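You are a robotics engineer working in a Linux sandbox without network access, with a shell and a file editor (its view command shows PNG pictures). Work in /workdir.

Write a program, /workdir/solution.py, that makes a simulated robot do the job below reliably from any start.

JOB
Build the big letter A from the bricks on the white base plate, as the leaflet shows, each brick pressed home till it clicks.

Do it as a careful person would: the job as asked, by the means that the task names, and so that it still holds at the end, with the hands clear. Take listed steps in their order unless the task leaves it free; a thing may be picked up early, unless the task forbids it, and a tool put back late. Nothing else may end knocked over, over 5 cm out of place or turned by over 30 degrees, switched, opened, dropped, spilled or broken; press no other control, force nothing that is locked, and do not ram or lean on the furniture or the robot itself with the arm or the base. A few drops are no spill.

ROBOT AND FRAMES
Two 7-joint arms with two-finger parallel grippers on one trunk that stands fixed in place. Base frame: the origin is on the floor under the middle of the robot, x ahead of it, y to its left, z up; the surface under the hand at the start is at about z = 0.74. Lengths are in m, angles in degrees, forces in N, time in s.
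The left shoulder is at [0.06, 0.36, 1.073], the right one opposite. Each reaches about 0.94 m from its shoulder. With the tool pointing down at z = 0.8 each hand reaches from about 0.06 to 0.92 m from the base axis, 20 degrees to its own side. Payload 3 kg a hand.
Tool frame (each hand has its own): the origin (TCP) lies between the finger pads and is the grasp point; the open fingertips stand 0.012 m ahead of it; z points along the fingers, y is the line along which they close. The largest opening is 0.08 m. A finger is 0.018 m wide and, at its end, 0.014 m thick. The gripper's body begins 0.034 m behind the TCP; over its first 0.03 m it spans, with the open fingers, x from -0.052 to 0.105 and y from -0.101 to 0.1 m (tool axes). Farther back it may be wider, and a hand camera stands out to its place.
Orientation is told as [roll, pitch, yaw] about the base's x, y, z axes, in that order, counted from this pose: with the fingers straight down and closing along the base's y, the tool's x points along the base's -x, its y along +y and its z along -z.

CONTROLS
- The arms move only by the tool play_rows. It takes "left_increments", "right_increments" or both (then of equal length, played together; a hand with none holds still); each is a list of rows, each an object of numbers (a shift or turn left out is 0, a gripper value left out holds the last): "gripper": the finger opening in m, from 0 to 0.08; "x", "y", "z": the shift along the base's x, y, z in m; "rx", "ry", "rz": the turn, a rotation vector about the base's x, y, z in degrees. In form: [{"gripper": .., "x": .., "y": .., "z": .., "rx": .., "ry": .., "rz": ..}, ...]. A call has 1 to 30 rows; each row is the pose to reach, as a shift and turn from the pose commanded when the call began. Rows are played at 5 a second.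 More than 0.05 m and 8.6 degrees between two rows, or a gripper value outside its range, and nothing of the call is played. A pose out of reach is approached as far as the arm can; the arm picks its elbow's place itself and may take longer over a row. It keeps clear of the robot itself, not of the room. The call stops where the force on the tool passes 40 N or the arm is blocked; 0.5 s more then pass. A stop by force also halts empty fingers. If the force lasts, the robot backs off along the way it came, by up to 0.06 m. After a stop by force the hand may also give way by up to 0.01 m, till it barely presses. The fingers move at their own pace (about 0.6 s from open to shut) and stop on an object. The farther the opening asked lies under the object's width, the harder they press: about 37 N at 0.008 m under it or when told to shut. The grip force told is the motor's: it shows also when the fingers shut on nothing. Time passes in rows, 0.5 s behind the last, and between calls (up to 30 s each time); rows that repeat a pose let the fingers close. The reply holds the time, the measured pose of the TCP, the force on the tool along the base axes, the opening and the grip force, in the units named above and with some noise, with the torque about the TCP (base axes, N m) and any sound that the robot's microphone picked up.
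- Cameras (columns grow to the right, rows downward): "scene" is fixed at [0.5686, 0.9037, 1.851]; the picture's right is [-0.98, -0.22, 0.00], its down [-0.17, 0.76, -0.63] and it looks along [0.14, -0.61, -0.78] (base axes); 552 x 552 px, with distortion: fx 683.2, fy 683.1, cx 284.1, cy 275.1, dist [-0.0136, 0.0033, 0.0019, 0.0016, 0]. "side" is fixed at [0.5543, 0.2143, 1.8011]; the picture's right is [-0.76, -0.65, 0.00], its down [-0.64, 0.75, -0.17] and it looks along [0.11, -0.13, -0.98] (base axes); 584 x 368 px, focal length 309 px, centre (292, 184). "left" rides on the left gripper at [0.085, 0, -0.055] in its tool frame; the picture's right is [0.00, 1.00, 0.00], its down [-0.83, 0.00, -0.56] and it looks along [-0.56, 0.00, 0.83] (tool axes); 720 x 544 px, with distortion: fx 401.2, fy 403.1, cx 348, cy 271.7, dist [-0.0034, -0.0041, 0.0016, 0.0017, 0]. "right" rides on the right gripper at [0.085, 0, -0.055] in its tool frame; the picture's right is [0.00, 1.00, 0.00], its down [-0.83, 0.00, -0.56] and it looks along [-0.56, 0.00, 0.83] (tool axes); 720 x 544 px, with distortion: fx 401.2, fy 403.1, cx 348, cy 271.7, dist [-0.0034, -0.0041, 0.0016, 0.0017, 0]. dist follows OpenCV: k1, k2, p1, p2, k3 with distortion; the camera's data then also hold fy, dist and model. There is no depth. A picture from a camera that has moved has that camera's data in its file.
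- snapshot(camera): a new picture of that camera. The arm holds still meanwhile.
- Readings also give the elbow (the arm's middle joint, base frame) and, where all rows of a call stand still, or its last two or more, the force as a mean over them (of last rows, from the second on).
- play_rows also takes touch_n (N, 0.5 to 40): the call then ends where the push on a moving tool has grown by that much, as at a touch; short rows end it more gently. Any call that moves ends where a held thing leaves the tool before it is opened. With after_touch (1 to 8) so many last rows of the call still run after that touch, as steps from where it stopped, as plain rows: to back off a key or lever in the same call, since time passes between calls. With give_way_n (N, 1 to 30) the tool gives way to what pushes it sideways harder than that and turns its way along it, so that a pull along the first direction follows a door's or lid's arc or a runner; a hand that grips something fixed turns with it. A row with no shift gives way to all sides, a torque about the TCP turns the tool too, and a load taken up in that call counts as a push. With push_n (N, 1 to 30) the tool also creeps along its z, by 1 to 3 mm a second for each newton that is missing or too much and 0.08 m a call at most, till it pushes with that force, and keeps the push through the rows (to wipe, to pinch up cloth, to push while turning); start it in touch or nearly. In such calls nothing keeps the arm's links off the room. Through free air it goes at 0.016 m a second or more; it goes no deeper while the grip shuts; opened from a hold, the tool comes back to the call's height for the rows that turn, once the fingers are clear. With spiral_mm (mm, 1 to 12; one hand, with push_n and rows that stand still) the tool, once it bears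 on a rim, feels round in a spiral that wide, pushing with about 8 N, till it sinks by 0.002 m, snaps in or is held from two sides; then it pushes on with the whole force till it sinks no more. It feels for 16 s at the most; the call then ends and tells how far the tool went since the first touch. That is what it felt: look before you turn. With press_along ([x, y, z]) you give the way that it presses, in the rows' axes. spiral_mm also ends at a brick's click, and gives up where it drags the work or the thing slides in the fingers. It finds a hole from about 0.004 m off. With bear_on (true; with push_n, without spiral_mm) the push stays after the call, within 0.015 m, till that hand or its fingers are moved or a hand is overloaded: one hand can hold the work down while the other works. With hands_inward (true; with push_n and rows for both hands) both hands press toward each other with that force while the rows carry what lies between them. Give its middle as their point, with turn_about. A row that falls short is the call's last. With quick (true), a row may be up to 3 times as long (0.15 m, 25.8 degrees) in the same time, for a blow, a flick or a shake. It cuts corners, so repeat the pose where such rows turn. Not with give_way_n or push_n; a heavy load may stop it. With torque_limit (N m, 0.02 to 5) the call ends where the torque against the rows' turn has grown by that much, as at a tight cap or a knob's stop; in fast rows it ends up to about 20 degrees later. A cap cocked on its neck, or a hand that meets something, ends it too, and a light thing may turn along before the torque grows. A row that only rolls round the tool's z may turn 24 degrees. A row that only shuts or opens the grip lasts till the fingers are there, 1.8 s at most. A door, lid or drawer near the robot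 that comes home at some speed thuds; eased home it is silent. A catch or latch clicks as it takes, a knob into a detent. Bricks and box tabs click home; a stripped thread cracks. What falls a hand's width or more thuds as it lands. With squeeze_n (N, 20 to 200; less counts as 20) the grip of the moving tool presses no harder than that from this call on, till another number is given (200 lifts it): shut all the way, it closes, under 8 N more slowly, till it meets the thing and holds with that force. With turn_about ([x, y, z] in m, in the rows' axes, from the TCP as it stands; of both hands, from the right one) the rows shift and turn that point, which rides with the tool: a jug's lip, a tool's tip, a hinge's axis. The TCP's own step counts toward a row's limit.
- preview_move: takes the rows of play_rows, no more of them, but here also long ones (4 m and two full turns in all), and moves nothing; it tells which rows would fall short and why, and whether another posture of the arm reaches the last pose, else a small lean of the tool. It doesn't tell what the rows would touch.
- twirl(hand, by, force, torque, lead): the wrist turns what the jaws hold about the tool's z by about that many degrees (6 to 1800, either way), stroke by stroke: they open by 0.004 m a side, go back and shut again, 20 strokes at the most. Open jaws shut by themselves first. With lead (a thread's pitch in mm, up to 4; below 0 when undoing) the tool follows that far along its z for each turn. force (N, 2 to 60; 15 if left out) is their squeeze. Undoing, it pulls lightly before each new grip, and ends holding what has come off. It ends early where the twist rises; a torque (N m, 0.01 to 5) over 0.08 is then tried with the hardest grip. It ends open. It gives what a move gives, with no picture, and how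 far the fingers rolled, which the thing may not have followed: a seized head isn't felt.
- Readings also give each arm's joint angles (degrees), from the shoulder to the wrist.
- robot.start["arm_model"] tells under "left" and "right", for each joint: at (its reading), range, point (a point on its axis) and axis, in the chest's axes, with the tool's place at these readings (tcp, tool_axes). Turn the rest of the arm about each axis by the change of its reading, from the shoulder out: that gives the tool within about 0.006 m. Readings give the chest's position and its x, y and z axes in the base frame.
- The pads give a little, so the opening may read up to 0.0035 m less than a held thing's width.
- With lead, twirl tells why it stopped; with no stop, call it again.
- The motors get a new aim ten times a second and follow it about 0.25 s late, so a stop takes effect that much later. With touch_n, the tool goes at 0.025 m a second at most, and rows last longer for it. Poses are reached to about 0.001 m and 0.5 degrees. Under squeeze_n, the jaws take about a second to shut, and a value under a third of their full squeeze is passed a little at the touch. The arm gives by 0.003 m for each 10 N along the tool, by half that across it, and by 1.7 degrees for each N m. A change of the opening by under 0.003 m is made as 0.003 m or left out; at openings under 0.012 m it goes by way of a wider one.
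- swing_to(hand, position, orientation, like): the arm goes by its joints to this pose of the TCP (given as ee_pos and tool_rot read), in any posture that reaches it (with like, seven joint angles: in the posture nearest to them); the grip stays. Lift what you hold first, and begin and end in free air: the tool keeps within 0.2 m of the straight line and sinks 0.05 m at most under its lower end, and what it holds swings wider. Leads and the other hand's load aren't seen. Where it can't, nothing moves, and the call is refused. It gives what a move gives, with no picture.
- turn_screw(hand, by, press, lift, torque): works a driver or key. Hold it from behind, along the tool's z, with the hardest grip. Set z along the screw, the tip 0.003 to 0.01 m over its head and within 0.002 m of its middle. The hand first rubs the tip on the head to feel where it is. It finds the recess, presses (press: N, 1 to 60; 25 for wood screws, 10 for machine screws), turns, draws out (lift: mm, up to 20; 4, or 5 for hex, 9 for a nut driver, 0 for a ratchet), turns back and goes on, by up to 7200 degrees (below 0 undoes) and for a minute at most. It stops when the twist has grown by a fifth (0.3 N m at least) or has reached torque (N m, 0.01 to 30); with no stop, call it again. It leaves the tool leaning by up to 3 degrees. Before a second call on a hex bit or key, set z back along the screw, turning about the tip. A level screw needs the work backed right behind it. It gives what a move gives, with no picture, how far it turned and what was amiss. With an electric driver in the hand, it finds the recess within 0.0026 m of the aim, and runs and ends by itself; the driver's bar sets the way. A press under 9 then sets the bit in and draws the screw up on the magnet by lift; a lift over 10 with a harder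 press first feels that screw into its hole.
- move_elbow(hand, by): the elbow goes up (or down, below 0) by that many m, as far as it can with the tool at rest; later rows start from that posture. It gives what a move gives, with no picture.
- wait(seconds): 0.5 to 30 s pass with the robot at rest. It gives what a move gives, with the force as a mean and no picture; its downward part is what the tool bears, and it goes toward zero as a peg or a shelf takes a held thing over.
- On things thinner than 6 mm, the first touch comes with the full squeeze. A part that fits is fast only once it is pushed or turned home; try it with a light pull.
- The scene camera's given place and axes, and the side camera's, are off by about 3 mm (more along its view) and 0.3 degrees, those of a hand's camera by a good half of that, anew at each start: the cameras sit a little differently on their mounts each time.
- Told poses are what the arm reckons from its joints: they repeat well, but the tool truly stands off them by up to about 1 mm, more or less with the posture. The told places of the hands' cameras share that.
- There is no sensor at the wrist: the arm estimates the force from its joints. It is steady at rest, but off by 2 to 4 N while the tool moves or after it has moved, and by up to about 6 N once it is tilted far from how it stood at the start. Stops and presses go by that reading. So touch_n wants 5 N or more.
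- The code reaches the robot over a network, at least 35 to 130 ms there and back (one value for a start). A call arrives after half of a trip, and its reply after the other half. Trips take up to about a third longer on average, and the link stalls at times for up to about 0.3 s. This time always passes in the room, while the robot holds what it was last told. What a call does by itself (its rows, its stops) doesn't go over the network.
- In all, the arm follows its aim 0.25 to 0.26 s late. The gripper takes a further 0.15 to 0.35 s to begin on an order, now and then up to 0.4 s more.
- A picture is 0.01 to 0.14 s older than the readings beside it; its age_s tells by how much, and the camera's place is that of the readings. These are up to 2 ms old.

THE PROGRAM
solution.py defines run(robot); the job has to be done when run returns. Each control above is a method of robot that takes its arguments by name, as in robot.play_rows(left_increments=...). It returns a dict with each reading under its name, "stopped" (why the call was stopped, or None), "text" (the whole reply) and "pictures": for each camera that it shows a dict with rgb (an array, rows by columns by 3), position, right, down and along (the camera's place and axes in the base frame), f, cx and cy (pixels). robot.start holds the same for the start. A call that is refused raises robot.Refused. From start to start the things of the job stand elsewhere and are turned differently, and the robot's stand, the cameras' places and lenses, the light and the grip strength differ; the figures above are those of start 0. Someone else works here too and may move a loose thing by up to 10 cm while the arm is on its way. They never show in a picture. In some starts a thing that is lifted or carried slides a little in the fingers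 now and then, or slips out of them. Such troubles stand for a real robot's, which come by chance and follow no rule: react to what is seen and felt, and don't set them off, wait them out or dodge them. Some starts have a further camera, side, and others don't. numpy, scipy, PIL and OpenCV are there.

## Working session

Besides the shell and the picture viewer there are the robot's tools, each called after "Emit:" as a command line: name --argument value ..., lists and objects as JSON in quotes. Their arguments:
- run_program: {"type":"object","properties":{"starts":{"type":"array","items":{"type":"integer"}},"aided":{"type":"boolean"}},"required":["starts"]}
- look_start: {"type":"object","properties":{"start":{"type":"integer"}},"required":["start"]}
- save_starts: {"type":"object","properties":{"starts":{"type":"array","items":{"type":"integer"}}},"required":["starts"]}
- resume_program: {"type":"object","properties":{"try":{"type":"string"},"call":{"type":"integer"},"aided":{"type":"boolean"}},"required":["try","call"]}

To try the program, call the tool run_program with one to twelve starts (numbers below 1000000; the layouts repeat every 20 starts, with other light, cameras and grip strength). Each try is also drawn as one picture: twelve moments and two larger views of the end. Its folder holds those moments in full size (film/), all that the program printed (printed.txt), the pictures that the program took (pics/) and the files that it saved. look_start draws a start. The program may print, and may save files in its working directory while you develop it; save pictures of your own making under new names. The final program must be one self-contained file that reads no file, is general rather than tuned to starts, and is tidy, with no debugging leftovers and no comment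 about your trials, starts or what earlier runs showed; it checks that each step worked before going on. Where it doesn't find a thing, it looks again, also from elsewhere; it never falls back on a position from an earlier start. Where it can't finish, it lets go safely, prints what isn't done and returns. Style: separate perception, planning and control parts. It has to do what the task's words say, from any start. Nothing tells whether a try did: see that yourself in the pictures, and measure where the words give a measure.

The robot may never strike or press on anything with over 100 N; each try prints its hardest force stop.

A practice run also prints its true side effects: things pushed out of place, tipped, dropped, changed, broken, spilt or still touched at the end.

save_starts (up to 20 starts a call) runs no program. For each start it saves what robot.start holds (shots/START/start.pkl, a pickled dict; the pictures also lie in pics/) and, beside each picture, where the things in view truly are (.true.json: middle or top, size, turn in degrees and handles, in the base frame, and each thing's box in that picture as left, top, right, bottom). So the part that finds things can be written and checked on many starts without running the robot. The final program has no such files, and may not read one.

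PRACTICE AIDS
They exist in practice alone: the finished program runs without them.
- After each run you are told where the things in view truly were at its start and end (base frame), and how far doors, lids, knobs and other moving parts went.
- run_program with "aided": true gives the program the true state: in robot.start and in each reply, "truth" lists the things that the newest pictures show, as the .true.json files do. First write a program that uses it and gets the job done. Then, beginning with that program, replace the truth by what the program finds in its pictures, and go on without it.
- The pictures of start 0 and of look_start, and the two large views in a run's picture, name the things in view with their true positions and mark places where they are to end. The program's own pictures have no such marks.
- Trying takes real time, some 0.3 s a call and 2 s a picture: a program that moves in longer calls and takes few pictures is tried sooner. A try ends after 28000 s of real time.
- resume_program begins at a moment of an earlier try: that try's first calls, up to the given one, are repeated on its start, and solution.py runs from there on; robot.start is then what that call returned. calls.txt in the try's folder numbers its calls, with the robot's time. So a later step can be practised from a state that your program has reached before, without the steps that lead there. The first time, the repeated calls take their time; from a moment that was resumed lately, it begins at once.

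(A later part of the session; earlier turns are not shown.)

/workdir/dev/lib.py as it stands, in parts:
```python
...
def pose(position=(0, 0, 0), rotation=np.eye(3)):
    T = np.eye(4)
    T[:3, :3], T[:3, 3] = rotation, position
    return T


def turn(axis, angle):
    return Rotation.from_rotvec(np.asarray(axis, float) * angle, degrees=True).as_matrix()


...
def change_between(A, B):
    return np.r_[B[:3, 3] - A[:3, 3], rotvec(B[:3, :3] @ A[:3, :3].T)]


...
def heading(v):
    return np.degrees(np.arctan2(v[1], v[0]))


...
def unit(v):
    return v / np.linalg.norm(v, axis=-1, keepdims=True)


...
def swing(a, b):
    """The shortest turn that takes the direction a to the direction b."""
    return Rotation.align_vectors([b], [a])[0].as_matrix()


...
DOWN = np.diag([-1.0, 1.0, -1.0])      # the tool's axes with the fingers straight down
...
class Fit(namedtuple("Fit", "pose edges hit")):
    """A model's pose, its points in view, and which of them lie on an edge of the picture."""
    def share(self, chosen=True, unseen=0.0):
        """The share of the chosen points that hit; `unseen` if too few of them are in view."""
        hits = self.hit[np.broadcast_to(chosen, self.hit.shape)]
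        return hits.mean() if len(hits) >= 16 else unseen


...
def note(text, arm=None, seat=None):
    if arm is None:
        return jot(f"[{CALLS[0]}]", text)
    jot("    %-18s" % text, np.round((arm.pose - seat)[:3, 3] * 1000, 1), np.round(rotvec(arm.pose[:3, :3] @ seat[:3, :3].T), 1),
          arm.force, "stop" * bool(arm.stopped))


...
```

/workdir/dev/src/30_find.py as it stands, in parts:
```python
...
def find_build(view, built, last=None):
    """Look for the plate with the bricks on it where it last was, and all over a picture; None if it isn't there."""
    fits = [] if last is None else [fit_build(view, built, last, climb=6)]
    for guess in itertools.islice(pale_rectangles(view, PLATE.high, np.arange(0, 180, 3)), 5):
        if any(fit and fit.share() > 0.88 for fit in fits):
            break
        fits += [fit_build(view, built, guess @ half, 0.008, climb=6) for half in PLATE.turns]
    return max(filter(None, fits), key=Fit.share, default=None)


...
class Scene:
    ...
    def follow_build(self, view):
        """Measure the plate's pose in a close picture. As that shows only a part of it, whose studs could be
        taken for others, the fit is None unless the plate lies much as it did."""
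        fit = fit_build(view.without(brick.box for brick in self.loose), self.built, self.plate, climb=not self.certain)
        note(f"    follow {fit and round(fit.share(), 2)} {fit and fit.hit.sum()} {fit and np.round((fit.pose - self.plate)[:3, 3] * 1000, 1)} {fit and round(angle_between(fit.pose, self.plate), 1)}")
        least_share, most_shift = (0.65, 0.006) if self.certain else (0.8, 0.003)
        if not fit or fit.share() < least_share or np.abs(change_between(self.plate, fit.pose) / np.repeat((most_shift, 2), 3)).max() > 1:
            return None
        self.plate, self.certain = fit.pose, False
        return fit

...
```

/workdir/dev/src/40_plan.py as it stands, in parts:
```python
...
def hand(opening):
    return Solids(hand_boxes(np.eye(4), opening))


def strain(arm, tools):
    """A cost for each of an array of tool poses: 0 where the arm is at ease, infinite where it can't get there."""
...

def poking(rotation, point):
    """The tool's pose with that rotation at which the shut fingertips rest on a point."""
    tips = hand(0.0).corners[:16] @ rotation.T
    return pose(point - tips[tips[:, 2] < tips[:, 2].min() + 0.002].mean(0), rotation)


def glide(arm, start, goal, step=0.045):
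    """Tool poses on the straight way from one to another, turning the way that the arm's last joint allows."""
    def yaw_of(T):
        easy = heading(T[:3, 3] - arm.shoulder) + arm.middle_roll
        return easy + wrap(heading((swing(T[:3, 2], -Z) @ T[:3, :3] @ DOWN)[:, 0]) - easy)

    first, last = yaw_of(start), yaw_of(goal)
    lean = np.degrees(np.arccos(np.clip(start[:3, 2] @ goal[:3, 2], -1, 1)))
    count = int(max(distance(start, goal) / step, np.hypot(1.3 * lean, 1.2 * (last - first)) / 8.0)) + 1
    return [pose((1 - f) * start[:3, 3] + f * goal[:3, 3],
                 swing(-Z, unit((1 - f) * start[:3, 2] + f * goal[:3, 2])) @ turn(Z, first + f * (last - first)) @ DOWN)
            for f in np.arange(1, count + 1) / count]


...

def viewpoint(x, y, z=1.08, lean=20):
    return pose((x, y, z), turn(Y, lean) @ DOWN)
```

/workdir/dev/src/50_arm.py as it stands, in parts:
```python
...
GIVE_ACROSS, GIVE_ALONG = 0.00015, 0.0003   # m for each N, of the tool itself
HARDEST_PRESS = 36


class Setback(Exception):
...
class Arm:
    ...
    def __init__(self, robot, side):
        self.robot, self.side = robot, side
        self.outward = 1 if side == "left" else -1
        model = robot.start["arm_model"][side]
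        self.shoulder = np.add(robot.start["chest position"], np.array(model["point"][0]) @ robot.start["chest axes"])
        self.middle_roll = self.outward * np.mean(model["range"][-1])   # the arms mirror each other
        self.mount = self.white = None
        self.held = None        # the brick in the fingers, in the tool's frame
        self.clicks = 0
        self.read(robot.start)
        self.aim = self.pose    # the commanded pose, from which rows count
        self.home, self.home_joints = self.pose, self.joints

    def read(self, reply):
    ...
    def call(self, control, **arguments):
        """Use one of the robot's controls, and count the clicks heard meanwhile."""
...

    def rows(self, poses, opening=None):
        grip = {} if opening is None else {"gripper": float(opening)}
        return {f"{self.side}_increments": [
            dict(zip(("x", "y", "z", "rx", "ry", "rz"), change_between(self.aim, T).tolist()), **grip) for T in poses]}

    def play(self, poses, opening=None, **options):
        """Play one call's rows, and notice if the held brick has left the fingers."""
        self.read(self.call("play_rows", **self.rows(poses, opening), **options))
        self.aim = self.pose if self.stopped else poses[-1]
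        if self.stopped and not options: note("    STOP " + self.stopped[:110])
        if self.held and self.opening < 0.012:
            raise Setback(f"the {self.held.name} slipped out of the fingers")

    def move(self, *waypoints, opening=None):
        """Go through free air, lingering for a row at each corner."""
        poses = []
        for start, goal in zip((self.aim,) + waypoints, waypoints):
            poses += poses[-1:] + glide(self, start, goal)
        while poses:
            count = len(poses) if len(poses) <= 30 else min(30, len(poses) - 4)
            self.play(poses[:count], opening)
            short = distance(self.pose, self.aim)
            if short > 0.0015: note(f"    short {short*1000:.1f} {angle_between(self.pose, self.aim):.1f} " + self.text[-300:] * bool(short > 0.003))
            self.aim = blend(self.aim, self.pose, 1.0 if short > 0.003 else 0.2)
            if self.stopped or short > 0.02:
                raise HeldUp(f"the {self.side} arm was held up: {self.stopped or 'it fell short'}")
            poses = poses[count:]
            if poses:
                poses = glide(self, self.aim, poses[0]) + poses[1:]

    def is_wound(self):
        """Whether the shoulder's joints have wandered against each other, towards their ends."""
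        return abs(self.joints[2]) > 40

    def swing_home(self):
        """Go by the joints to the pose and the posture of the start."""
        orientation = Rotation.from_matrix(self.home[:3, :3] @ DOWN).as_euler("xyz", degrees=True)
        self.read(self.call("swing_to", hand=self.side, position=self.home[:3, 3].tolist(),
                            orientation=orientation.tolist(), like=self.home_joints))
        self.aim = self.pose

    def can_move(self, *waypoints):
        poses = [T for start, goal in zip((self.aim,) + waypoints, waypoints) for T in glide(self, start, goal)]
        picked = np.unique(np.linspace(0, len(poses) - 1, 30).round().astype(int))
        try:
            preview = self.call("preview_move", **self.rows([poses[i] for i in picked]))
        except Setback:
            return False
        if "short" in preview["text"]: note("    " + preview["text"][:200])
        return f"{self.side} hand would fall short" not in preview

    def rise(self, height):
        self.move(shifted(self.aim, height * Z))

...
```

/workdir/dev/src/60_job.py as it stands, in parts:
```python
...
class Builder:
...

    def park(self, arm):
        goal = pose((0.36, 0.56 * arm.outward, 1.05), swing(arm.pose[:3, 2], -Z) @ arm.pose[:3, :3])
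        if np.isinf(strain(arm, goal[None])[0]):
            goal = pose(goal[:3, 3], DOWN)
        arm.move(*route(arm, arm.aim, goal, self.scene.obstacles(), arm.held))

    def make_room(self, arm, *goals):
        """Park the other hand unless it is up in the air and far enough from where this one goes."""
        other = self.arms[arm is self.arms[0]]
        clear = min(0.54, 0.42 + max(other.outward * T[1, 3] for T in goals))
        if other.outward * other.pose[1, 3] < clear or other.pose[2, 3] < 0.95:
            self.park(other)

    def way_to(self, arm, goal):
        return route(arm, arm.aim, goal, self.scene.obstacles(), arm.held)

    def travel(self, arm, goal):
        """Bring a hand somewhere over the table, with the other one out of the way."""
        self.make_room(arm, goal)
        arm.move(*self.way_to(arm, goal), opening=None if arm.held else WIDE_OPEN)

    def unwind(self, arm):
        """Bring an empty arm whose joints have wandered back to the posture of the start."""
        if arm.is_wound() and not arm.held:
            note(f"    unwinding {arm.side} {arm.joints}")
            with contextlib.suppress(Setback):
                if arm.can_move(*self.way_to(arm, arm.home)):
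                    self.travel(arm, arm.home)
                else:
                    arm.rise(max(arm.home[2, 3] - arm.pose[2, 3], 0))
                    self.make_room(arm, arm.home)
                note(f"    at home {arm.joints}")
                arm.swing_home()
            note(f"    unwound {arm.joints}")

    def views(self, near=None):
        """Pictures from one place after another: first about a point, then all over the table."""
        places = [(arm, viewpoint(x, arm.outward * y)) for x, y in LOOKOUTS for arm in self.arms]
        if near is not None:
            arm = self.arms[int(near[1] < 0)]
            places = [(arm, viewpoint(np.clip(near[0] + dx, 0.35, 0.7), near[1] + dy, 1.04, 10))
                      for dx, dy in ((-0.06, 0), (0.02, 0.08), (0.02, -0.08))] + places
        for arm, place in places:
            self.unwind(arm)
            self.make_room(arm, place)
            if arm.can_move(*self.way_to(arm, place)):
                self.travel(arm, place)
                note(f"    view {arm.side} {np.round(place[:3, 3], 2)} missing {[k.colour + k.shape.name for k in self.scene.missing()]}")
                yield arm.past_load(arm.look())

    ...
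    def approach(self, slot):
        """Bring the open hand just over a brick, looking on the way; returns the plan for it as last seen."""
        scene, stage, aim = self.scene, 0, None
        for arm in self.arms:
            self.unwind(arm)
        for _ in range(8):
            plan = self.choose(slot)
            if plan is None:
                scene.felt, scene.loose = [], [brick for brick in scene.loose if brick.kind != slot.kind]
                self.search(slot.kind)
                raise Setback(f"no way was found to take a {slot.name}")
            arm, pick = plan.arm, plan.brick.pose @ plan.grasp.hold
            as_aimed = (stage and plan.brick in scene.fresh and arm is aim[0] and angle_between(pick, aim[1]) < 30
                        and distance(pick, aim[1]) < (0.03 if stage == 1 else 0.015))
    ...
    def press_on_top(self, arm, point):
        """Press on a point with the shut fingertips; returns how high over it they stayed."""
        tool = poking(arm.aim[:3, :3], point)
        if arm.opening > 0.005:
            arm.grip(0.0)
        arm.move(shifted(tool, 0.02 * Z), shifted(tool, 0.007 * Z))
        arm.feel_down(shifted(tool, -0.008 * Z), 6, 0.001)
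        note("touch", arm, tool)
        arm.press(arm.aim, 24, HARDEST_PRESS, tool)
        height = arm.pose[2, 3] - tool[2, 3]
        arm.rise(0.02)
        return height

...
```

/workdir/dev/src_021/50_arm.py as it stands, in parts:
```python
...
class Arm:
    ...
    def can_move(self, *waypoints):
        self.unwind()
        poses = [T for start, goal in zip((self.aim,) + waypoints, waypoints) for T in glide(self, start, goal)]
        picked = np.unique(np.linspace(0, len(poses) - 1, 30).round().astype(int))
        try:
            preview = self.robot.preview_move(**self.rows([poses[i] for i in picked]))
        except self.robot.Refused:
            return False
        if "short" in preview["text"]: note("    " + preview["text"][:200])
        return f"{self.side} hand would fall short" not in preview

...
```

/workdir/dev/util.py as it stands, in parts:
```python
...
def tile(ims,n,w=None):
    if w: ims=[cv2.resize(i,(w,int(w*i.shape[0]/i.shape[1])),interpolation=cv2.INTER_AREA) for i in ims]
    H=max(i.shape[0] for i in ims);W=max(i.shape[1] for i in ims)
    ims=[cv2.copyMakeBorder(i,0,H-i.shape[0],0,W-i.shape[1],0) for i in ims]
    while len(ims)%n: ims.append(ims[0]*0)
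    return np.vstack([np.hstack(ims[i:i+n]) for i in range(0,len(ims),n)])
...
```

```bash
cd /workdir; grep -c MISSED runs/024*/notes.txt; grep -h "unw\|at home\|STOP\|SETBACK\|refused\|would\|stayed" runs/024*/notes.txt | cut -c1-230; echo; sed -n 1,60p runs/024_start52/notes.txt | cut -c1-170
```

```text
runs/024_start42/notes.txt:0
runs/024_start44/notes.txt:0
runs/024_start52/notes.txt:1
runs/024_start56/notes.txt:0
[31]     right hand would fall short: row 29, 30 (row 29: joint 7 at its end (1 is at the shoulder); short by 0.004 m and 76.0 degrees; another posture of the arm reaches the last pose)
[31]     preview refused right right BUILD cost 1.7 open 0.056 hold [ 0.  0. 18.] from [ 0.443 -0.192  0.763] tilt 0 to [0.543 0.01  0.764] tilt 0
[102]     unwinding left [24.9, -53.6, -52.2, 150.3, -41.2, 74.0, -19.3]
[105]     at home [59.0, -5.1, -37.7, 132.7, -4.3, 51.6, 24.4]
[106]     unwound [16.7, -4.1, 4.0, 132.8, 0.2, 51.3, 20.8]
[106]     unwinding right [-148.0, 60.8, 123.7, 149.2, -47.5, 80.3, -153.1]
[108]     at home [-125.9, 4.5, 136.3, 129.6, -3.8, 53.7, 12.8]
[109]     unwound [2.4, -3.2, 7.7, 129.7, 0.1, 53.5, 9.9]
[226]     stayed? 242 0.018 0.098
[272]     stayed? 607 0.016 0.207
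[332]     unwinding left [18.7, -47.9, -47.8, 150.9, -35.3, 70.0, -24.0]
[335]     at home [47.4, -4.7, -26.2, 133.0, -2.9, 51.2, 23.1]
[336]     unwound [15.6, -4.3, 5.2, 133.1, 0.4, 51.0, 20.7]
[424]     left hand would fall short: row 29, 30 (row 29: joint 7 at its end (1 is at the shoulder); short by 0.003 m and 38.0 degrees; another posture of the arm reaches the last pose)
[424]     preview refused left left BUILD cost 2.8 open 0.056 hold [-2.  0. 18.] from [0.619 0.238 0.763] tilt 0 to [ 0.599 -0.009  0.918] tilt 0
[177]     unwinding right [21.9, -50.3, -50.1, 150.6, -38.2, 71.8, -31.1]
[180]     at home [47.7, -13.5, -31.4, 136.0, -8.7, 56.1, 21.9]
[181]     unwound [8.5, -11.9, 6.5, 136.4, 1.4, 55.4, 14.0]
[227]     stayed? 346 0.010 0.089
[407]     unwinding left [-3.0, 26.8, 42.6, 105.9, -23.4, 55.6, -100.6]
[409]     at home [-8.2, -3.0, 26.4, 135.0, 2.1, 47.7, 16.5]
[410]     unwound [2.6, -2.7, 15.7, 135.0, 1.3, 47.7, 17.5]
[129]     right hand would fall short: row 29, 30 (row 29: joint 7 at its end (1 is at the shoulder); short by 0.002 m and 63.0 degrees; another posture of the arm reaches the last pose)
[129]     preview refused right right BUILD cost 3.8 open 0.072 hold [ 0.  0. 18.] from [ 0.443 -0.27   0.762] tilt 0 to [0.563 0.111 0.802] tilt 0
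[145]     stayed? 1061 0.207 0.071
[181]     unwinding right [26.3, -54.8, -53.1, 150.1, -42.2, 75.1, -4.6]
[184]     at home [64.5, -13.8, -42.7, 141.3, -12.2, 50.1, 30.4]
[185]     unwound [16.0, -10.3, 5.3, 141.7, 1.0, 48.6, 20.4]
[208]     stayed? 736 0.043 0.192
[240]     stayed? 74 0.016 0.072
[335]     stayed? 949 0.014 0.151
[389]     stayed? 627 0.008 0.097
[106]     right hand would fall short: row 29, 30 (row 29: joint 7 at its end (1 is at the shoulder); short by 0.008 m and 85.0 degrees; another posture of the arm reaches the last pose)
[106]     preview refused right right BUILD cost 1.4 open 0.056 hold [ 8.  0. 18.] from [ 0.617 -0.287  0.762] tilt 1 to [ 0.653 -0.061  0.802] tilt 0
[200]     unwinding left [20.0, -49.1, -48.8, 151.0, -36.7, 70.5, -37.5]
[203]     at home [46.6, -2.5, -10.6, 125.9, -0.6, 56.6, 36.4]
[204]     unwound [46.7, -2.4, -10.5, 125.8, -0.6, 56.6, 36.6]
[227]     stayed? 78 0.031 0.077
[246] SETBACK the left arm was held up: it fell short
[256]     unwinding right [-84.3, -49.1, 75.1, 117.4, 39.2, 100.8, -24.4]
[258]     at home [-86.4, -51.8, 74.6, 128.2, 51.0, 77.8, -35.4]
[259]     unwound [1.3, -8.6, 0.6, 132.8, 0.3, 55.5, 2.0]
[273]     stayed? 229 0.018 0.084
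[360]     unwinding left [14.5, -45.2, -44.4, 151.6, -32.2, 67.5, -41.3]
[361]     left hand would fall short: row 12 (row 12: the arm would meet the other arm; short by 0.019 m and 1.0 degrees; no clear posture reaches the last pose from here; it does with the tool turned by [11.0,
[363]     at home [14.4, -44.9, -44.3, 151.4, -32.3, 67.7, -41.3]
[364]     unwound [34.9, -2.4, 1.2, 125.9, 0.1, 56.4, 36.0]
[452]     unwinding right [19.4, -48.4, -48.3, 150.8, -36.1, 70.4, 31.7]
[454]     at home [60.6, -15.3, -56.2, 132.0, -15.1, 57.6, 13.6]
[455]     unwound [2.0, -8.6, 0.0, 132.7, -0.1, 55.7, 2.1]
[458] SETBACK no way was found to take a pink sloped 2x2 brick

[2]     view left [0.5  0.27 1.08] missing ['blue2x3', 'orange2x3', 'red2x3', 'green2x3', 'yellow2x10', 'pink2x6', 'pinksloped 2x2']
[3]     find_build 0.96 False
[5]     view right [ 0.5  -0.27  1.08] missing ['blue2x3', 'orange2x3', 'red2x3', 'pink2x6']
[6]     find_build 0.95 [-0.2  2.4 -0.5]
[14] blue 2x3 brick: left BUILD cost 0.2 open 0.056 hold [ 0.  0. 18.] from [0.511 0.345 0.762] tilt 0 to [ 0.578 -0.016  0.763] tilt 0
[20]     follow 1.0 777 [ 0.  -1.3 -0. ] 0.2
    ready: seen seat - aimed (tool axes) [-0.7  -0.42 -0.71] [-0.06  0.14  0.14] hits 682 0.94
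    above              [-0.1  0.8  6.4] [-0.3 -0.   0.1] [ 1.3 -1.7  2. ] 
    pressed            [ 0.3 -0.   1.9] [ 0.1 -0.1  0.1] [ 0.1 -0.7 16.9] 
[25]     heard click in play_rows
    pressed            [-0.   0.1 -0.1] [ 0.1 -0.1  0.1] [ 0.  -2.6 17.9] 
    eased              [-0.4 -0.1 -0.1] [ 0.2  0.1 -0. ] [-1.1 -2.2  1.1] 
    after: seen seat - tool (tool axes) [-0.05 -0.09  0.04] [ 0.03 -0.1   0.05] hits 685 0.92
[30]     follow 0.98 933 [-0.5  0.4 -0. ] 0.1
[30]     newest: 0.98 0.92 1.00
[37] blue 2x3 brick: left BUILD cost 0.2 open 0.056 hold [ 0.  0. 18.] from [0.548 0.418 0.762] tilt 0 to [0.561 0.125 0.764] tilt 0
[43]     follow 0.89 424 [0.1 0.2 0.1] 0.1
    ready: seen seat - aimed (tool axes) [-0.76 -0.21  0.06] [-0.08  0.18 -0.02] hits 291 0.83
    above              [-0.1 -0.1  5.6] [-0.1  0.1  0.1] [ 0.4 -1.5  2.8] 
    pressed            [ 0.1 -0.   1.6] [-0.  -0.   0.1] [ 0.1 -1.3 15.4] 
[48]     heard click in play_rows
    pressed            [-0.  -0.1  0.2] [-0.  -0.   0.1] [ 0.1 -2.8 15.3] 
    eased              [-0.3 -0.   0.2] [ 0.1 -0.  -0. ] [ 1.1 -3.9  1.2] 
    after: seen seat - tool (tool axes) [ 0.33 -0.08 -0.24] [ 0.01 -0.06 -0.08] hits 291 0.86
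[53]     follow 0.95 995 [-0.4  0.  -0.2] 0.1
[53]     newest: 0.95 0.91 1.00
[60] orange 2x3 brick: left BUILD cost 0.2 open 0.056 hold [ 0.  0. 18.] from [0.464 0.429 0.762] tilt 0 to [ 0.577 -0.018  0.783] tilt 0
[66]     follow 0.99 819 [0.2 0.1 0.1] 0.1
    ready: seen seat - aimed (tool axes) [-0.16  0.1   0.16] [-0.04  0.04  0.01] hits 782 0.96
    above              [-0.4  0.3  5.9] [-0.1  0.   0.1] [-1.  -2.5  1. ] 
    pressed            [ 0.6 -0.3  3.2] [ 0.  -0.4  0.1] [ 0.2 -0.5 16.7] 
[71]     heard click in play_rows
    pressed            [ 0.6 -0.4  0.7] [ 0.  -0.3  0.1] [ 1.9 -1.6 16.8] 
    eased              [ 0.5 -0.4  0.6] [ 0.  -0.3  0.1] [ 0.6 -1.   3.4] 
    after: seen seat - tool (tool axes) [-0.03 -0.1   0.32] [ 0.13 -0.03 -0.01] hits 734 0.92
[76]     follow 0.99 915 [ 0.5 -0.2 -0.1] 0.2
[76]     newest: 0.99 0.98 1.00
[84] orange 2x3 brick: right BUILD cost 1.3 open 0.056 hold [ 0.  0. 18.] from [ 0.451 -0.351  0.763] tilt 0 to [0.561 0.125 0.783] tilt 0
[89]     SLID 1.7 [ 0.2 -0.   1.7] [-0.  0.  0.]
[89]     follow 0.98 774 [-0.3  0.8  0. ] 0.1
    ready: seen seat - aimed (tool axes) [-0.38  0.15  0.12] [ 0.09 -0.06 -0.  ] hits 805 0.96
    above              [0.  0.3 6.4] [-0.2 -0.  -0.2] [ 0.4  2.  -1.2] 
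    pressed            [-0.3  0.1  0.5] [ 0.  -0.3 -0.1] [-0.8  2.8 11.6] 
[94]     heard click in play_rows
    pressed            [ 0.1 -0.  -0.2] [ 0.1 -0.1 -0.2] [-1.8  1.6 16.5] 
    eased              [ 0.1 -0.1 -0.2] [ 0.2 -0.1 -0.2] [ 0.3  3.2 -0.5] 
    after: seen seat - tool (tool axes) [-0.1   0.08  0.1 ] [-0.03  0.29  0.04] hits 795 0.96
[99]     follow 1.0 892 [ 0.5  0.4 -0.4] 0.3
[99]     newest: 1.0 0.99 1.00
[106] red 2x3 brick: right BUILD cost 0.2 open 0.056 hold [-8.  0. 18.] from [ 0.519 -0.186  0.762] tilt 0 to [ 0.576 -0.009  0.801] tilt 0
[112]     follow 0.98 702 [-0.2  0.3 -0.2] 0.1
    ready: seen seat - aimed (tool axes) [-0.12 -0.26 -0.74] [-0.02  0.11 -0.01] hits 571 0.90
    above              [ 0.5 -0.1  6.4] [ 0.1 -0.1  0.1] [-1.1  1.4  0.2] 
    pressed            [-0.2  0.1  2.5] [-0.1 -0.1  0.1] [-0.3  0.  11.3] 
[117]     heard click in play_rows
    pressed            [-0.   0.3  0.3] [ 0.  -0.2  0.1] [-1.  0. 16.] 
    eased              [-0.2  0.1  0.3] [-0.  -0.1  0.1] [-0.2  0.5  1.9] 
    after: seen seat - tool (tool axes) [0.16 0.03 0.  ] [-0.08  0.07 -0.  ] hits 609 0.94
[122]     follow 0.94 1185 [-0.2  0.3 -0. ] 0.1
[122]     newest: 0.94 0.96 1.00
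```

```bash
cd /workdir && awk -F'[][]' '$2+0>=236 && $2+0<=262 || $2+0>=448 && $2+0<=470' runs/024_start56/notes.txt | cut -c1-420; awk '$1>=236 && $1<=256' runs/024_start56/joints.txt; cd dev; python - <<'E'
from util import *
ims=[cv2.imread(f'/workdir/shots/{s}/pics/000_scene.png') for s in (0,3,6,9,12,16,18,19)]
cv2.imwrite('a.png',tile(ims,4,480))
E
```

```text
[238]     short 1.6 0.2 
[239]     short 19.0 0.1 ght_grasp_force: 0.0
[246]     short 25.5 0.3 ht_grasp_force: 0.1
[246] SETBACK the left arm was held up: it fell short
[252]     view left [0.5  0.27 1.08] missing []
[253]     find_build None None
[255]     view right [ 0.5  -0.27  1.08] missing []
[256]     find_build 0.97 [-2.9  1.5  1.8]
[256]     unwinding right [-84.3, -49.1, 75.1, 117.4, 39.2, 100.8, -24.4]
[258]     at home [-86.4, -51.8, 74.6, 128.2, 51.0, 77.8, -35.4]
[259]     unwound [1.3, -8.6, 0.6, 132.8, 0.3, 55.5, 2.0]
[448]     follow 0.95 1040 [-0.3  0.4  0.5] 0.1
[448]     newest: 0.95 0.88 1.00
[451]     view left [0.5  0.27 1.08] missing ['pinksloped 2x2']
[452]     find_build 0.62 [ 8.4 -4.5 -1.3]
[452]     unwinding right [19.4, -48.4, -48.3, 150.8, -36.1, 70.4, 31.7]
[454]     at home [60.6, -15.3, -56.2, 132.0, -15.1, 57.6, 13.6]
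[455]     unwound [2.0, -8.6, 0.0, 132.7, -0.1, 55.7, 2.1]
[457]     view right [ 0.5  -0.27  1.08] missing ['pinksloped 2x2']
[458]     find_build 0.95 [-8.9  4.9  2. ]
[458] SETBACK no way was found to take a pink sloped 2x2 brick
[466] pink sloped 2x2 brick: left BUILD cost 3.1 open 0.056 hold [-2.  0. 19.] from [0.694 0.098 0.764] tilt 11 to [ 0.714 -0.102  0.92 ] tilt 10
236 left [47.9, 45.3, -15.4, 87.1, 16.5, 40.0, -8.7] [ 0.67 -0.07  0.86]
237 left [48.0, 45.0, -15.3, 87.5, 16.2, 40.1, -8.5] [ 0.66 -0.07  0.86]
238 left [48.1, 43.0, -15.6, 87.9, 15.7, 41.4, -8.2] [ 0.66 -0.07  0.88]
239 left [39.4, 74.1, -13.4, 30.4, 13.8, 66.7, -2.4] [ 0.75 -0.13  0.88]
240 left [37.3, 76.8, -7.6, 25.7, 7.9, 68.0, -0.9] [ 0.75 -0.13  0.87]
241 left [36.7, 74.5, -4.4, 31.3, 4.6, 64.7, -0.5] [ 0.75 -0.12  0.86]
242 left [36.1, 76.7, -2.8, 27.9, 2.8, 65.7, 0.0] [ 0.75 -0.13  0.86]
243 left [35.8, 76.4, -1.9, 28.4, 1.8, 65.3, 0.2] [ 0.75 -0.13  0.86]
244 left [35.7, 77.5, -1.6, 26.5, 1.6, 66.2, 0.2] [ 0.75 -0.13  0.86]
245 left [35.3, 62.6, 0.2, 50.5, -0.4, 56.7, 0.8] [ 0.74 -0.12  0.88]
246 left [35.2, 61.1, 0.2, 50.1, -0.4, 58.5, 0.8] [ 0.74 -0.12  0.9 ]
247 right [-56.2, -35.4, 21.2, 152.1, 13.6, 62.0, -190.1] [ 0.36 -0.56  1.06]
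248 right [-55.9, -34.6, 21.3, 153.0, 13.6, 60.4, -190.0] [ 0.36 -0.56  1.05]
249 left [35.2, 58.2, 0.4, 41.2, -0.6, 70.4, 0.8] [ 0.74 -0.12  1.  ]
250 left [-2.7, -36.6, -29.2, 152.3, -19.3, 62.2, -52.4] [0.36 0.56 1.05]
252 left [10.9, -5.0, -1.0, 120.5, 3.4, 84.6, 9.1] [0.5  0.27 1.08]
255 right [-84.3, -49.1, 75.1, 117.4, 39.2, 100.8, -24.4] [ 0.5  -0.27  1.08]
```

View /workdir/dev/a.png

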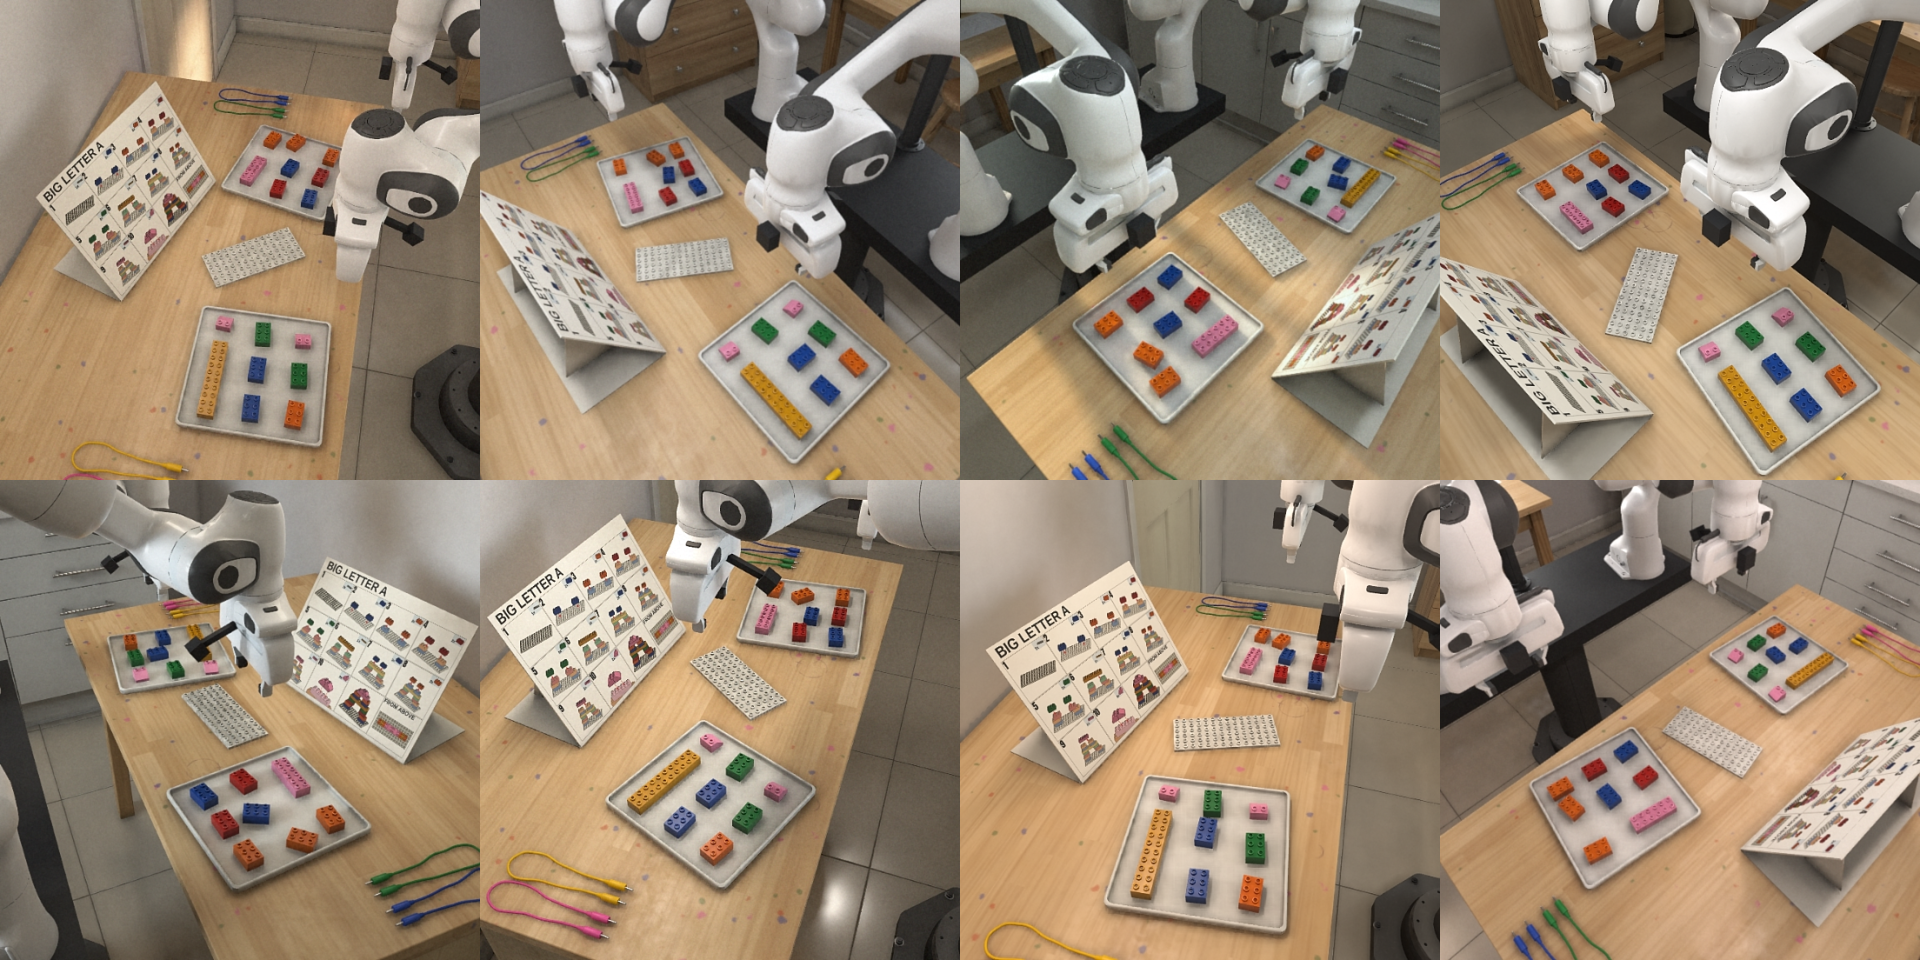

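```bash
cd /workdir/dev && cat > ed.py <<'E'
def sub(f,a,b,n=1):
    f='/workdir/dev/src/'+f; s=open(f).read(); assert s.count(a)>=1,(f,a); open(f,'w').write(s.replace(a,b) if n==0 else s.replace(a,b,n))
def cut(f,a,b,new):
    f='/workdir/dev/src/'+f; s=open(f).read(); i=s.index(a); j=s.index(b,i) if b else len(s); open(f,'w').write(s[:i]+new+s[j:])
E
grep -h find_build ../runs/024*/notes.txt | awk '{print $3}' | sort | uniq -c | tr '\n' ' '; echo; grep -h follow ../runs/024*/notes.txt | awk '{print $3}' | sort | uniq -c | tr '\n' ' '
python - <<'E'
from ed import *
f='40_plan.py'
cut(f,'def poking','def glide','''def poking(arm, point):
    """The tool's pose at which the shut fingertips rest on a point: turned as it is, or leaning out if it is far."""
    outwards = turn(Z, heading(point - arm.shoulder))
    tools = []
    for R in [swing(arm.aim[:3, 2], -Z) @ arm.aim[:3, :3]] + [outwards @ turn(Y, -lean) @ DOWN for lean in range(0, 29, 4)]:
        tips = hand(0.0).corners[:16] @ R.T
        tools.append(pose(point - tips[tips[:, 2] < tips[:, 2].min() + 0.002].mean(0), R))
    return tools[np.argmin(strain(arm, np.array(tools)) + np.linspace(0, 0.1, len(tools)))]


''')
sub(f,'''def viewpoint(''','''def parking(arm):
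    return pose((0.46, 0.64 * arm.outward, 1.05), turn(Z, 35 * arm.outward) @ DOWN)


def viewpoint(''')
f='50_arm.py'
sub(f,'''HARDEST_PRESS = 36
''','''HARDEST_PRESS = 36
PARKED_POSTURE = [-35, -10, 0, 135, 0, 55, 0]
''')
sub(f,'''        self.home, self.home_joints = self.pose, self.joints
''','')
cut(f,'    def rows','    def play','''    def rows(self, poses, opening=None):
        grip = {} if opening is None else {"gripper": float(opening)}
        rows, last = [], np.zeros(3)
        for T in poses:
            change = change_between(self.aim, T)
            if np.linalg.norm(change[3:] - last) > 180:     # a turn goes on past half a revolution
                change[3:] -= 360 * unit(change[3:])
            last = change[3:]
            rows.append(dict(zip(("x", "y", "z", "rx", "ry", "rz"), change.tolist()), **grip))
        return {f"{self.side}_increments": rows}

''')
sub(f,'short > 0.02:','short > 0.008:')
sub(f,'abs(self.joints[2]) > 40','abs(self.joints[2]) > 45')
cut(f,'    def swing_home','    def can_move','''    def swing_to(self, goal, posture):
        orientation = Rotation.from_matrix(goal[:3, :3] @ DOWN).as_euler("xyz", degrees=True)
        self.read(self.call("swing_to", hand=self.side, position=goal[:3, 3].tolist(),
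                            orientation=orientation.tolist(), like=posture))
        self.aim = self.pose

''')
f='60_job.py'
cut(f,'    def park','    def make_room','''    def park(self, arm):
        """Take a hand out to its side, and undo there what the arm's joints have wandered."""
        way = self.way_to(arm, parking(arm))
        by_rows = not arm.is_wound() or arm.can_move(*way)
        if by_rows:
            arm.move(*way)
        else:
            arm.rise(max(way[-1][2, 3] - arm.pose[2, 3], 0))
        if arm.is_wound() or not by_rows:
            note(f"    unwinding {arm.side} {arm.joints} {by_rows}")
            arm.swing_to(parking(arm), PARKED_POSTURE)
            note(f"    unwound {arm.joints}")

    def unwind(self):
        for arm in self.arms:
            if arm.is_wound() and not arm.held:
                note(f"    wound {arm.side} {arm.joints}")
                with contextlib.suppress(Setback):
                    self.park(arm)

''')
sub(f,'min(0.54, 0.42','min(0.6, 0.42')
cut(f,'    def unwind(self, arm)','    def views','')
sub(f,'''            self.unwind(arm)
            self.make_room(arm, place)''','''            self.unwind()
            self.make_room(arm, place)''')
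sub(f,'''        for arm in self.arms:
            self.unwind(arm)
''','''        self.unwind()
''')
sub(f,'poking(arm.aim[:3, :3], point)','poking(arm, point)')
f='30_find.py'
sub(f,'''    return max(filter(None, fits), key=Fit.share, default=None)''','''    return max((fit for fit in fits if fit and fit.share() > 0.75), key=Fit.share, default=None)''')
sub(f,'(0.65, 0.006) if','(0.7, 0.006) if')
E
./build.sh
```

```text
      1 0.62       1 0.64       1 0.92       1 0.93       3 0.94       2 0.95       3 0.96       2 0.97       1 0.99       1 None 
      2 0.81       1 0.83       2 0.87       2 0.88       2 0.89       2 0.9       6 0.91      10 0.92      11 0.93      12 0.94      18 0.95      16 0.96      10 0.97      16 0.98      16 0.99       3 1.0 
```

```bash
cd /workdir && ls && ls dev dev/src && wc -l dev/src/*.py && cat dev/build.sh && ls runs | tail -8
```

```text
dev
pics
runs
shots
solution.py
start0
dev:
a.png
aided1.py
al1.pkl
al2.pkl
b.png
build.sh
cam.py
data.py
ed.py
explib.py
l11.png
l13.png
l16.png
l18.png
l2.png
l21.png
l23.png
l25.png
l4.png
l7.png
l9.png
lib.py
mkresume.py
res.pkl
s1.py
scenes.png
solution_018.py
src
src_021
src_old
summ.py
t1.py
t10.py
t11.py
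t12.py
t13.py
t14.py
t15.py
t16.py
t17.py
t18.py
t19.py
t2.py
t20.py
t21.py
t22.py
t3.py
t4.py
t5.py
t6.py
t7.py
t8.py
t9.py
util.py
x1.py

dev/src:
00_head.py
10_geo.py
20_view.py
30_find.py
40_plan.py
50_arm.py
60_job.py
90_debug.py
   19 dev/src/00_head.py
  220 dev/src/10_geo.py
  241 dev/src/20_view.py
  341 dev/src/30_find.py
  279 dev/src/40_plan.py
  162 dev/src/50_arm.py
  404 dev/src/60_job.py
   69 dev/src/90_debug.py
 1735 total
#!/bin/bash
cat /workdir/dev/src/[0-9]*.py > /workdir/dev/lib.py
cp /workdir/dev/lib.py /workdir/solution.py
021_start52
021_start56
022_start52
023_start56
024_start42
024_start44
024_start52
024_start56
```

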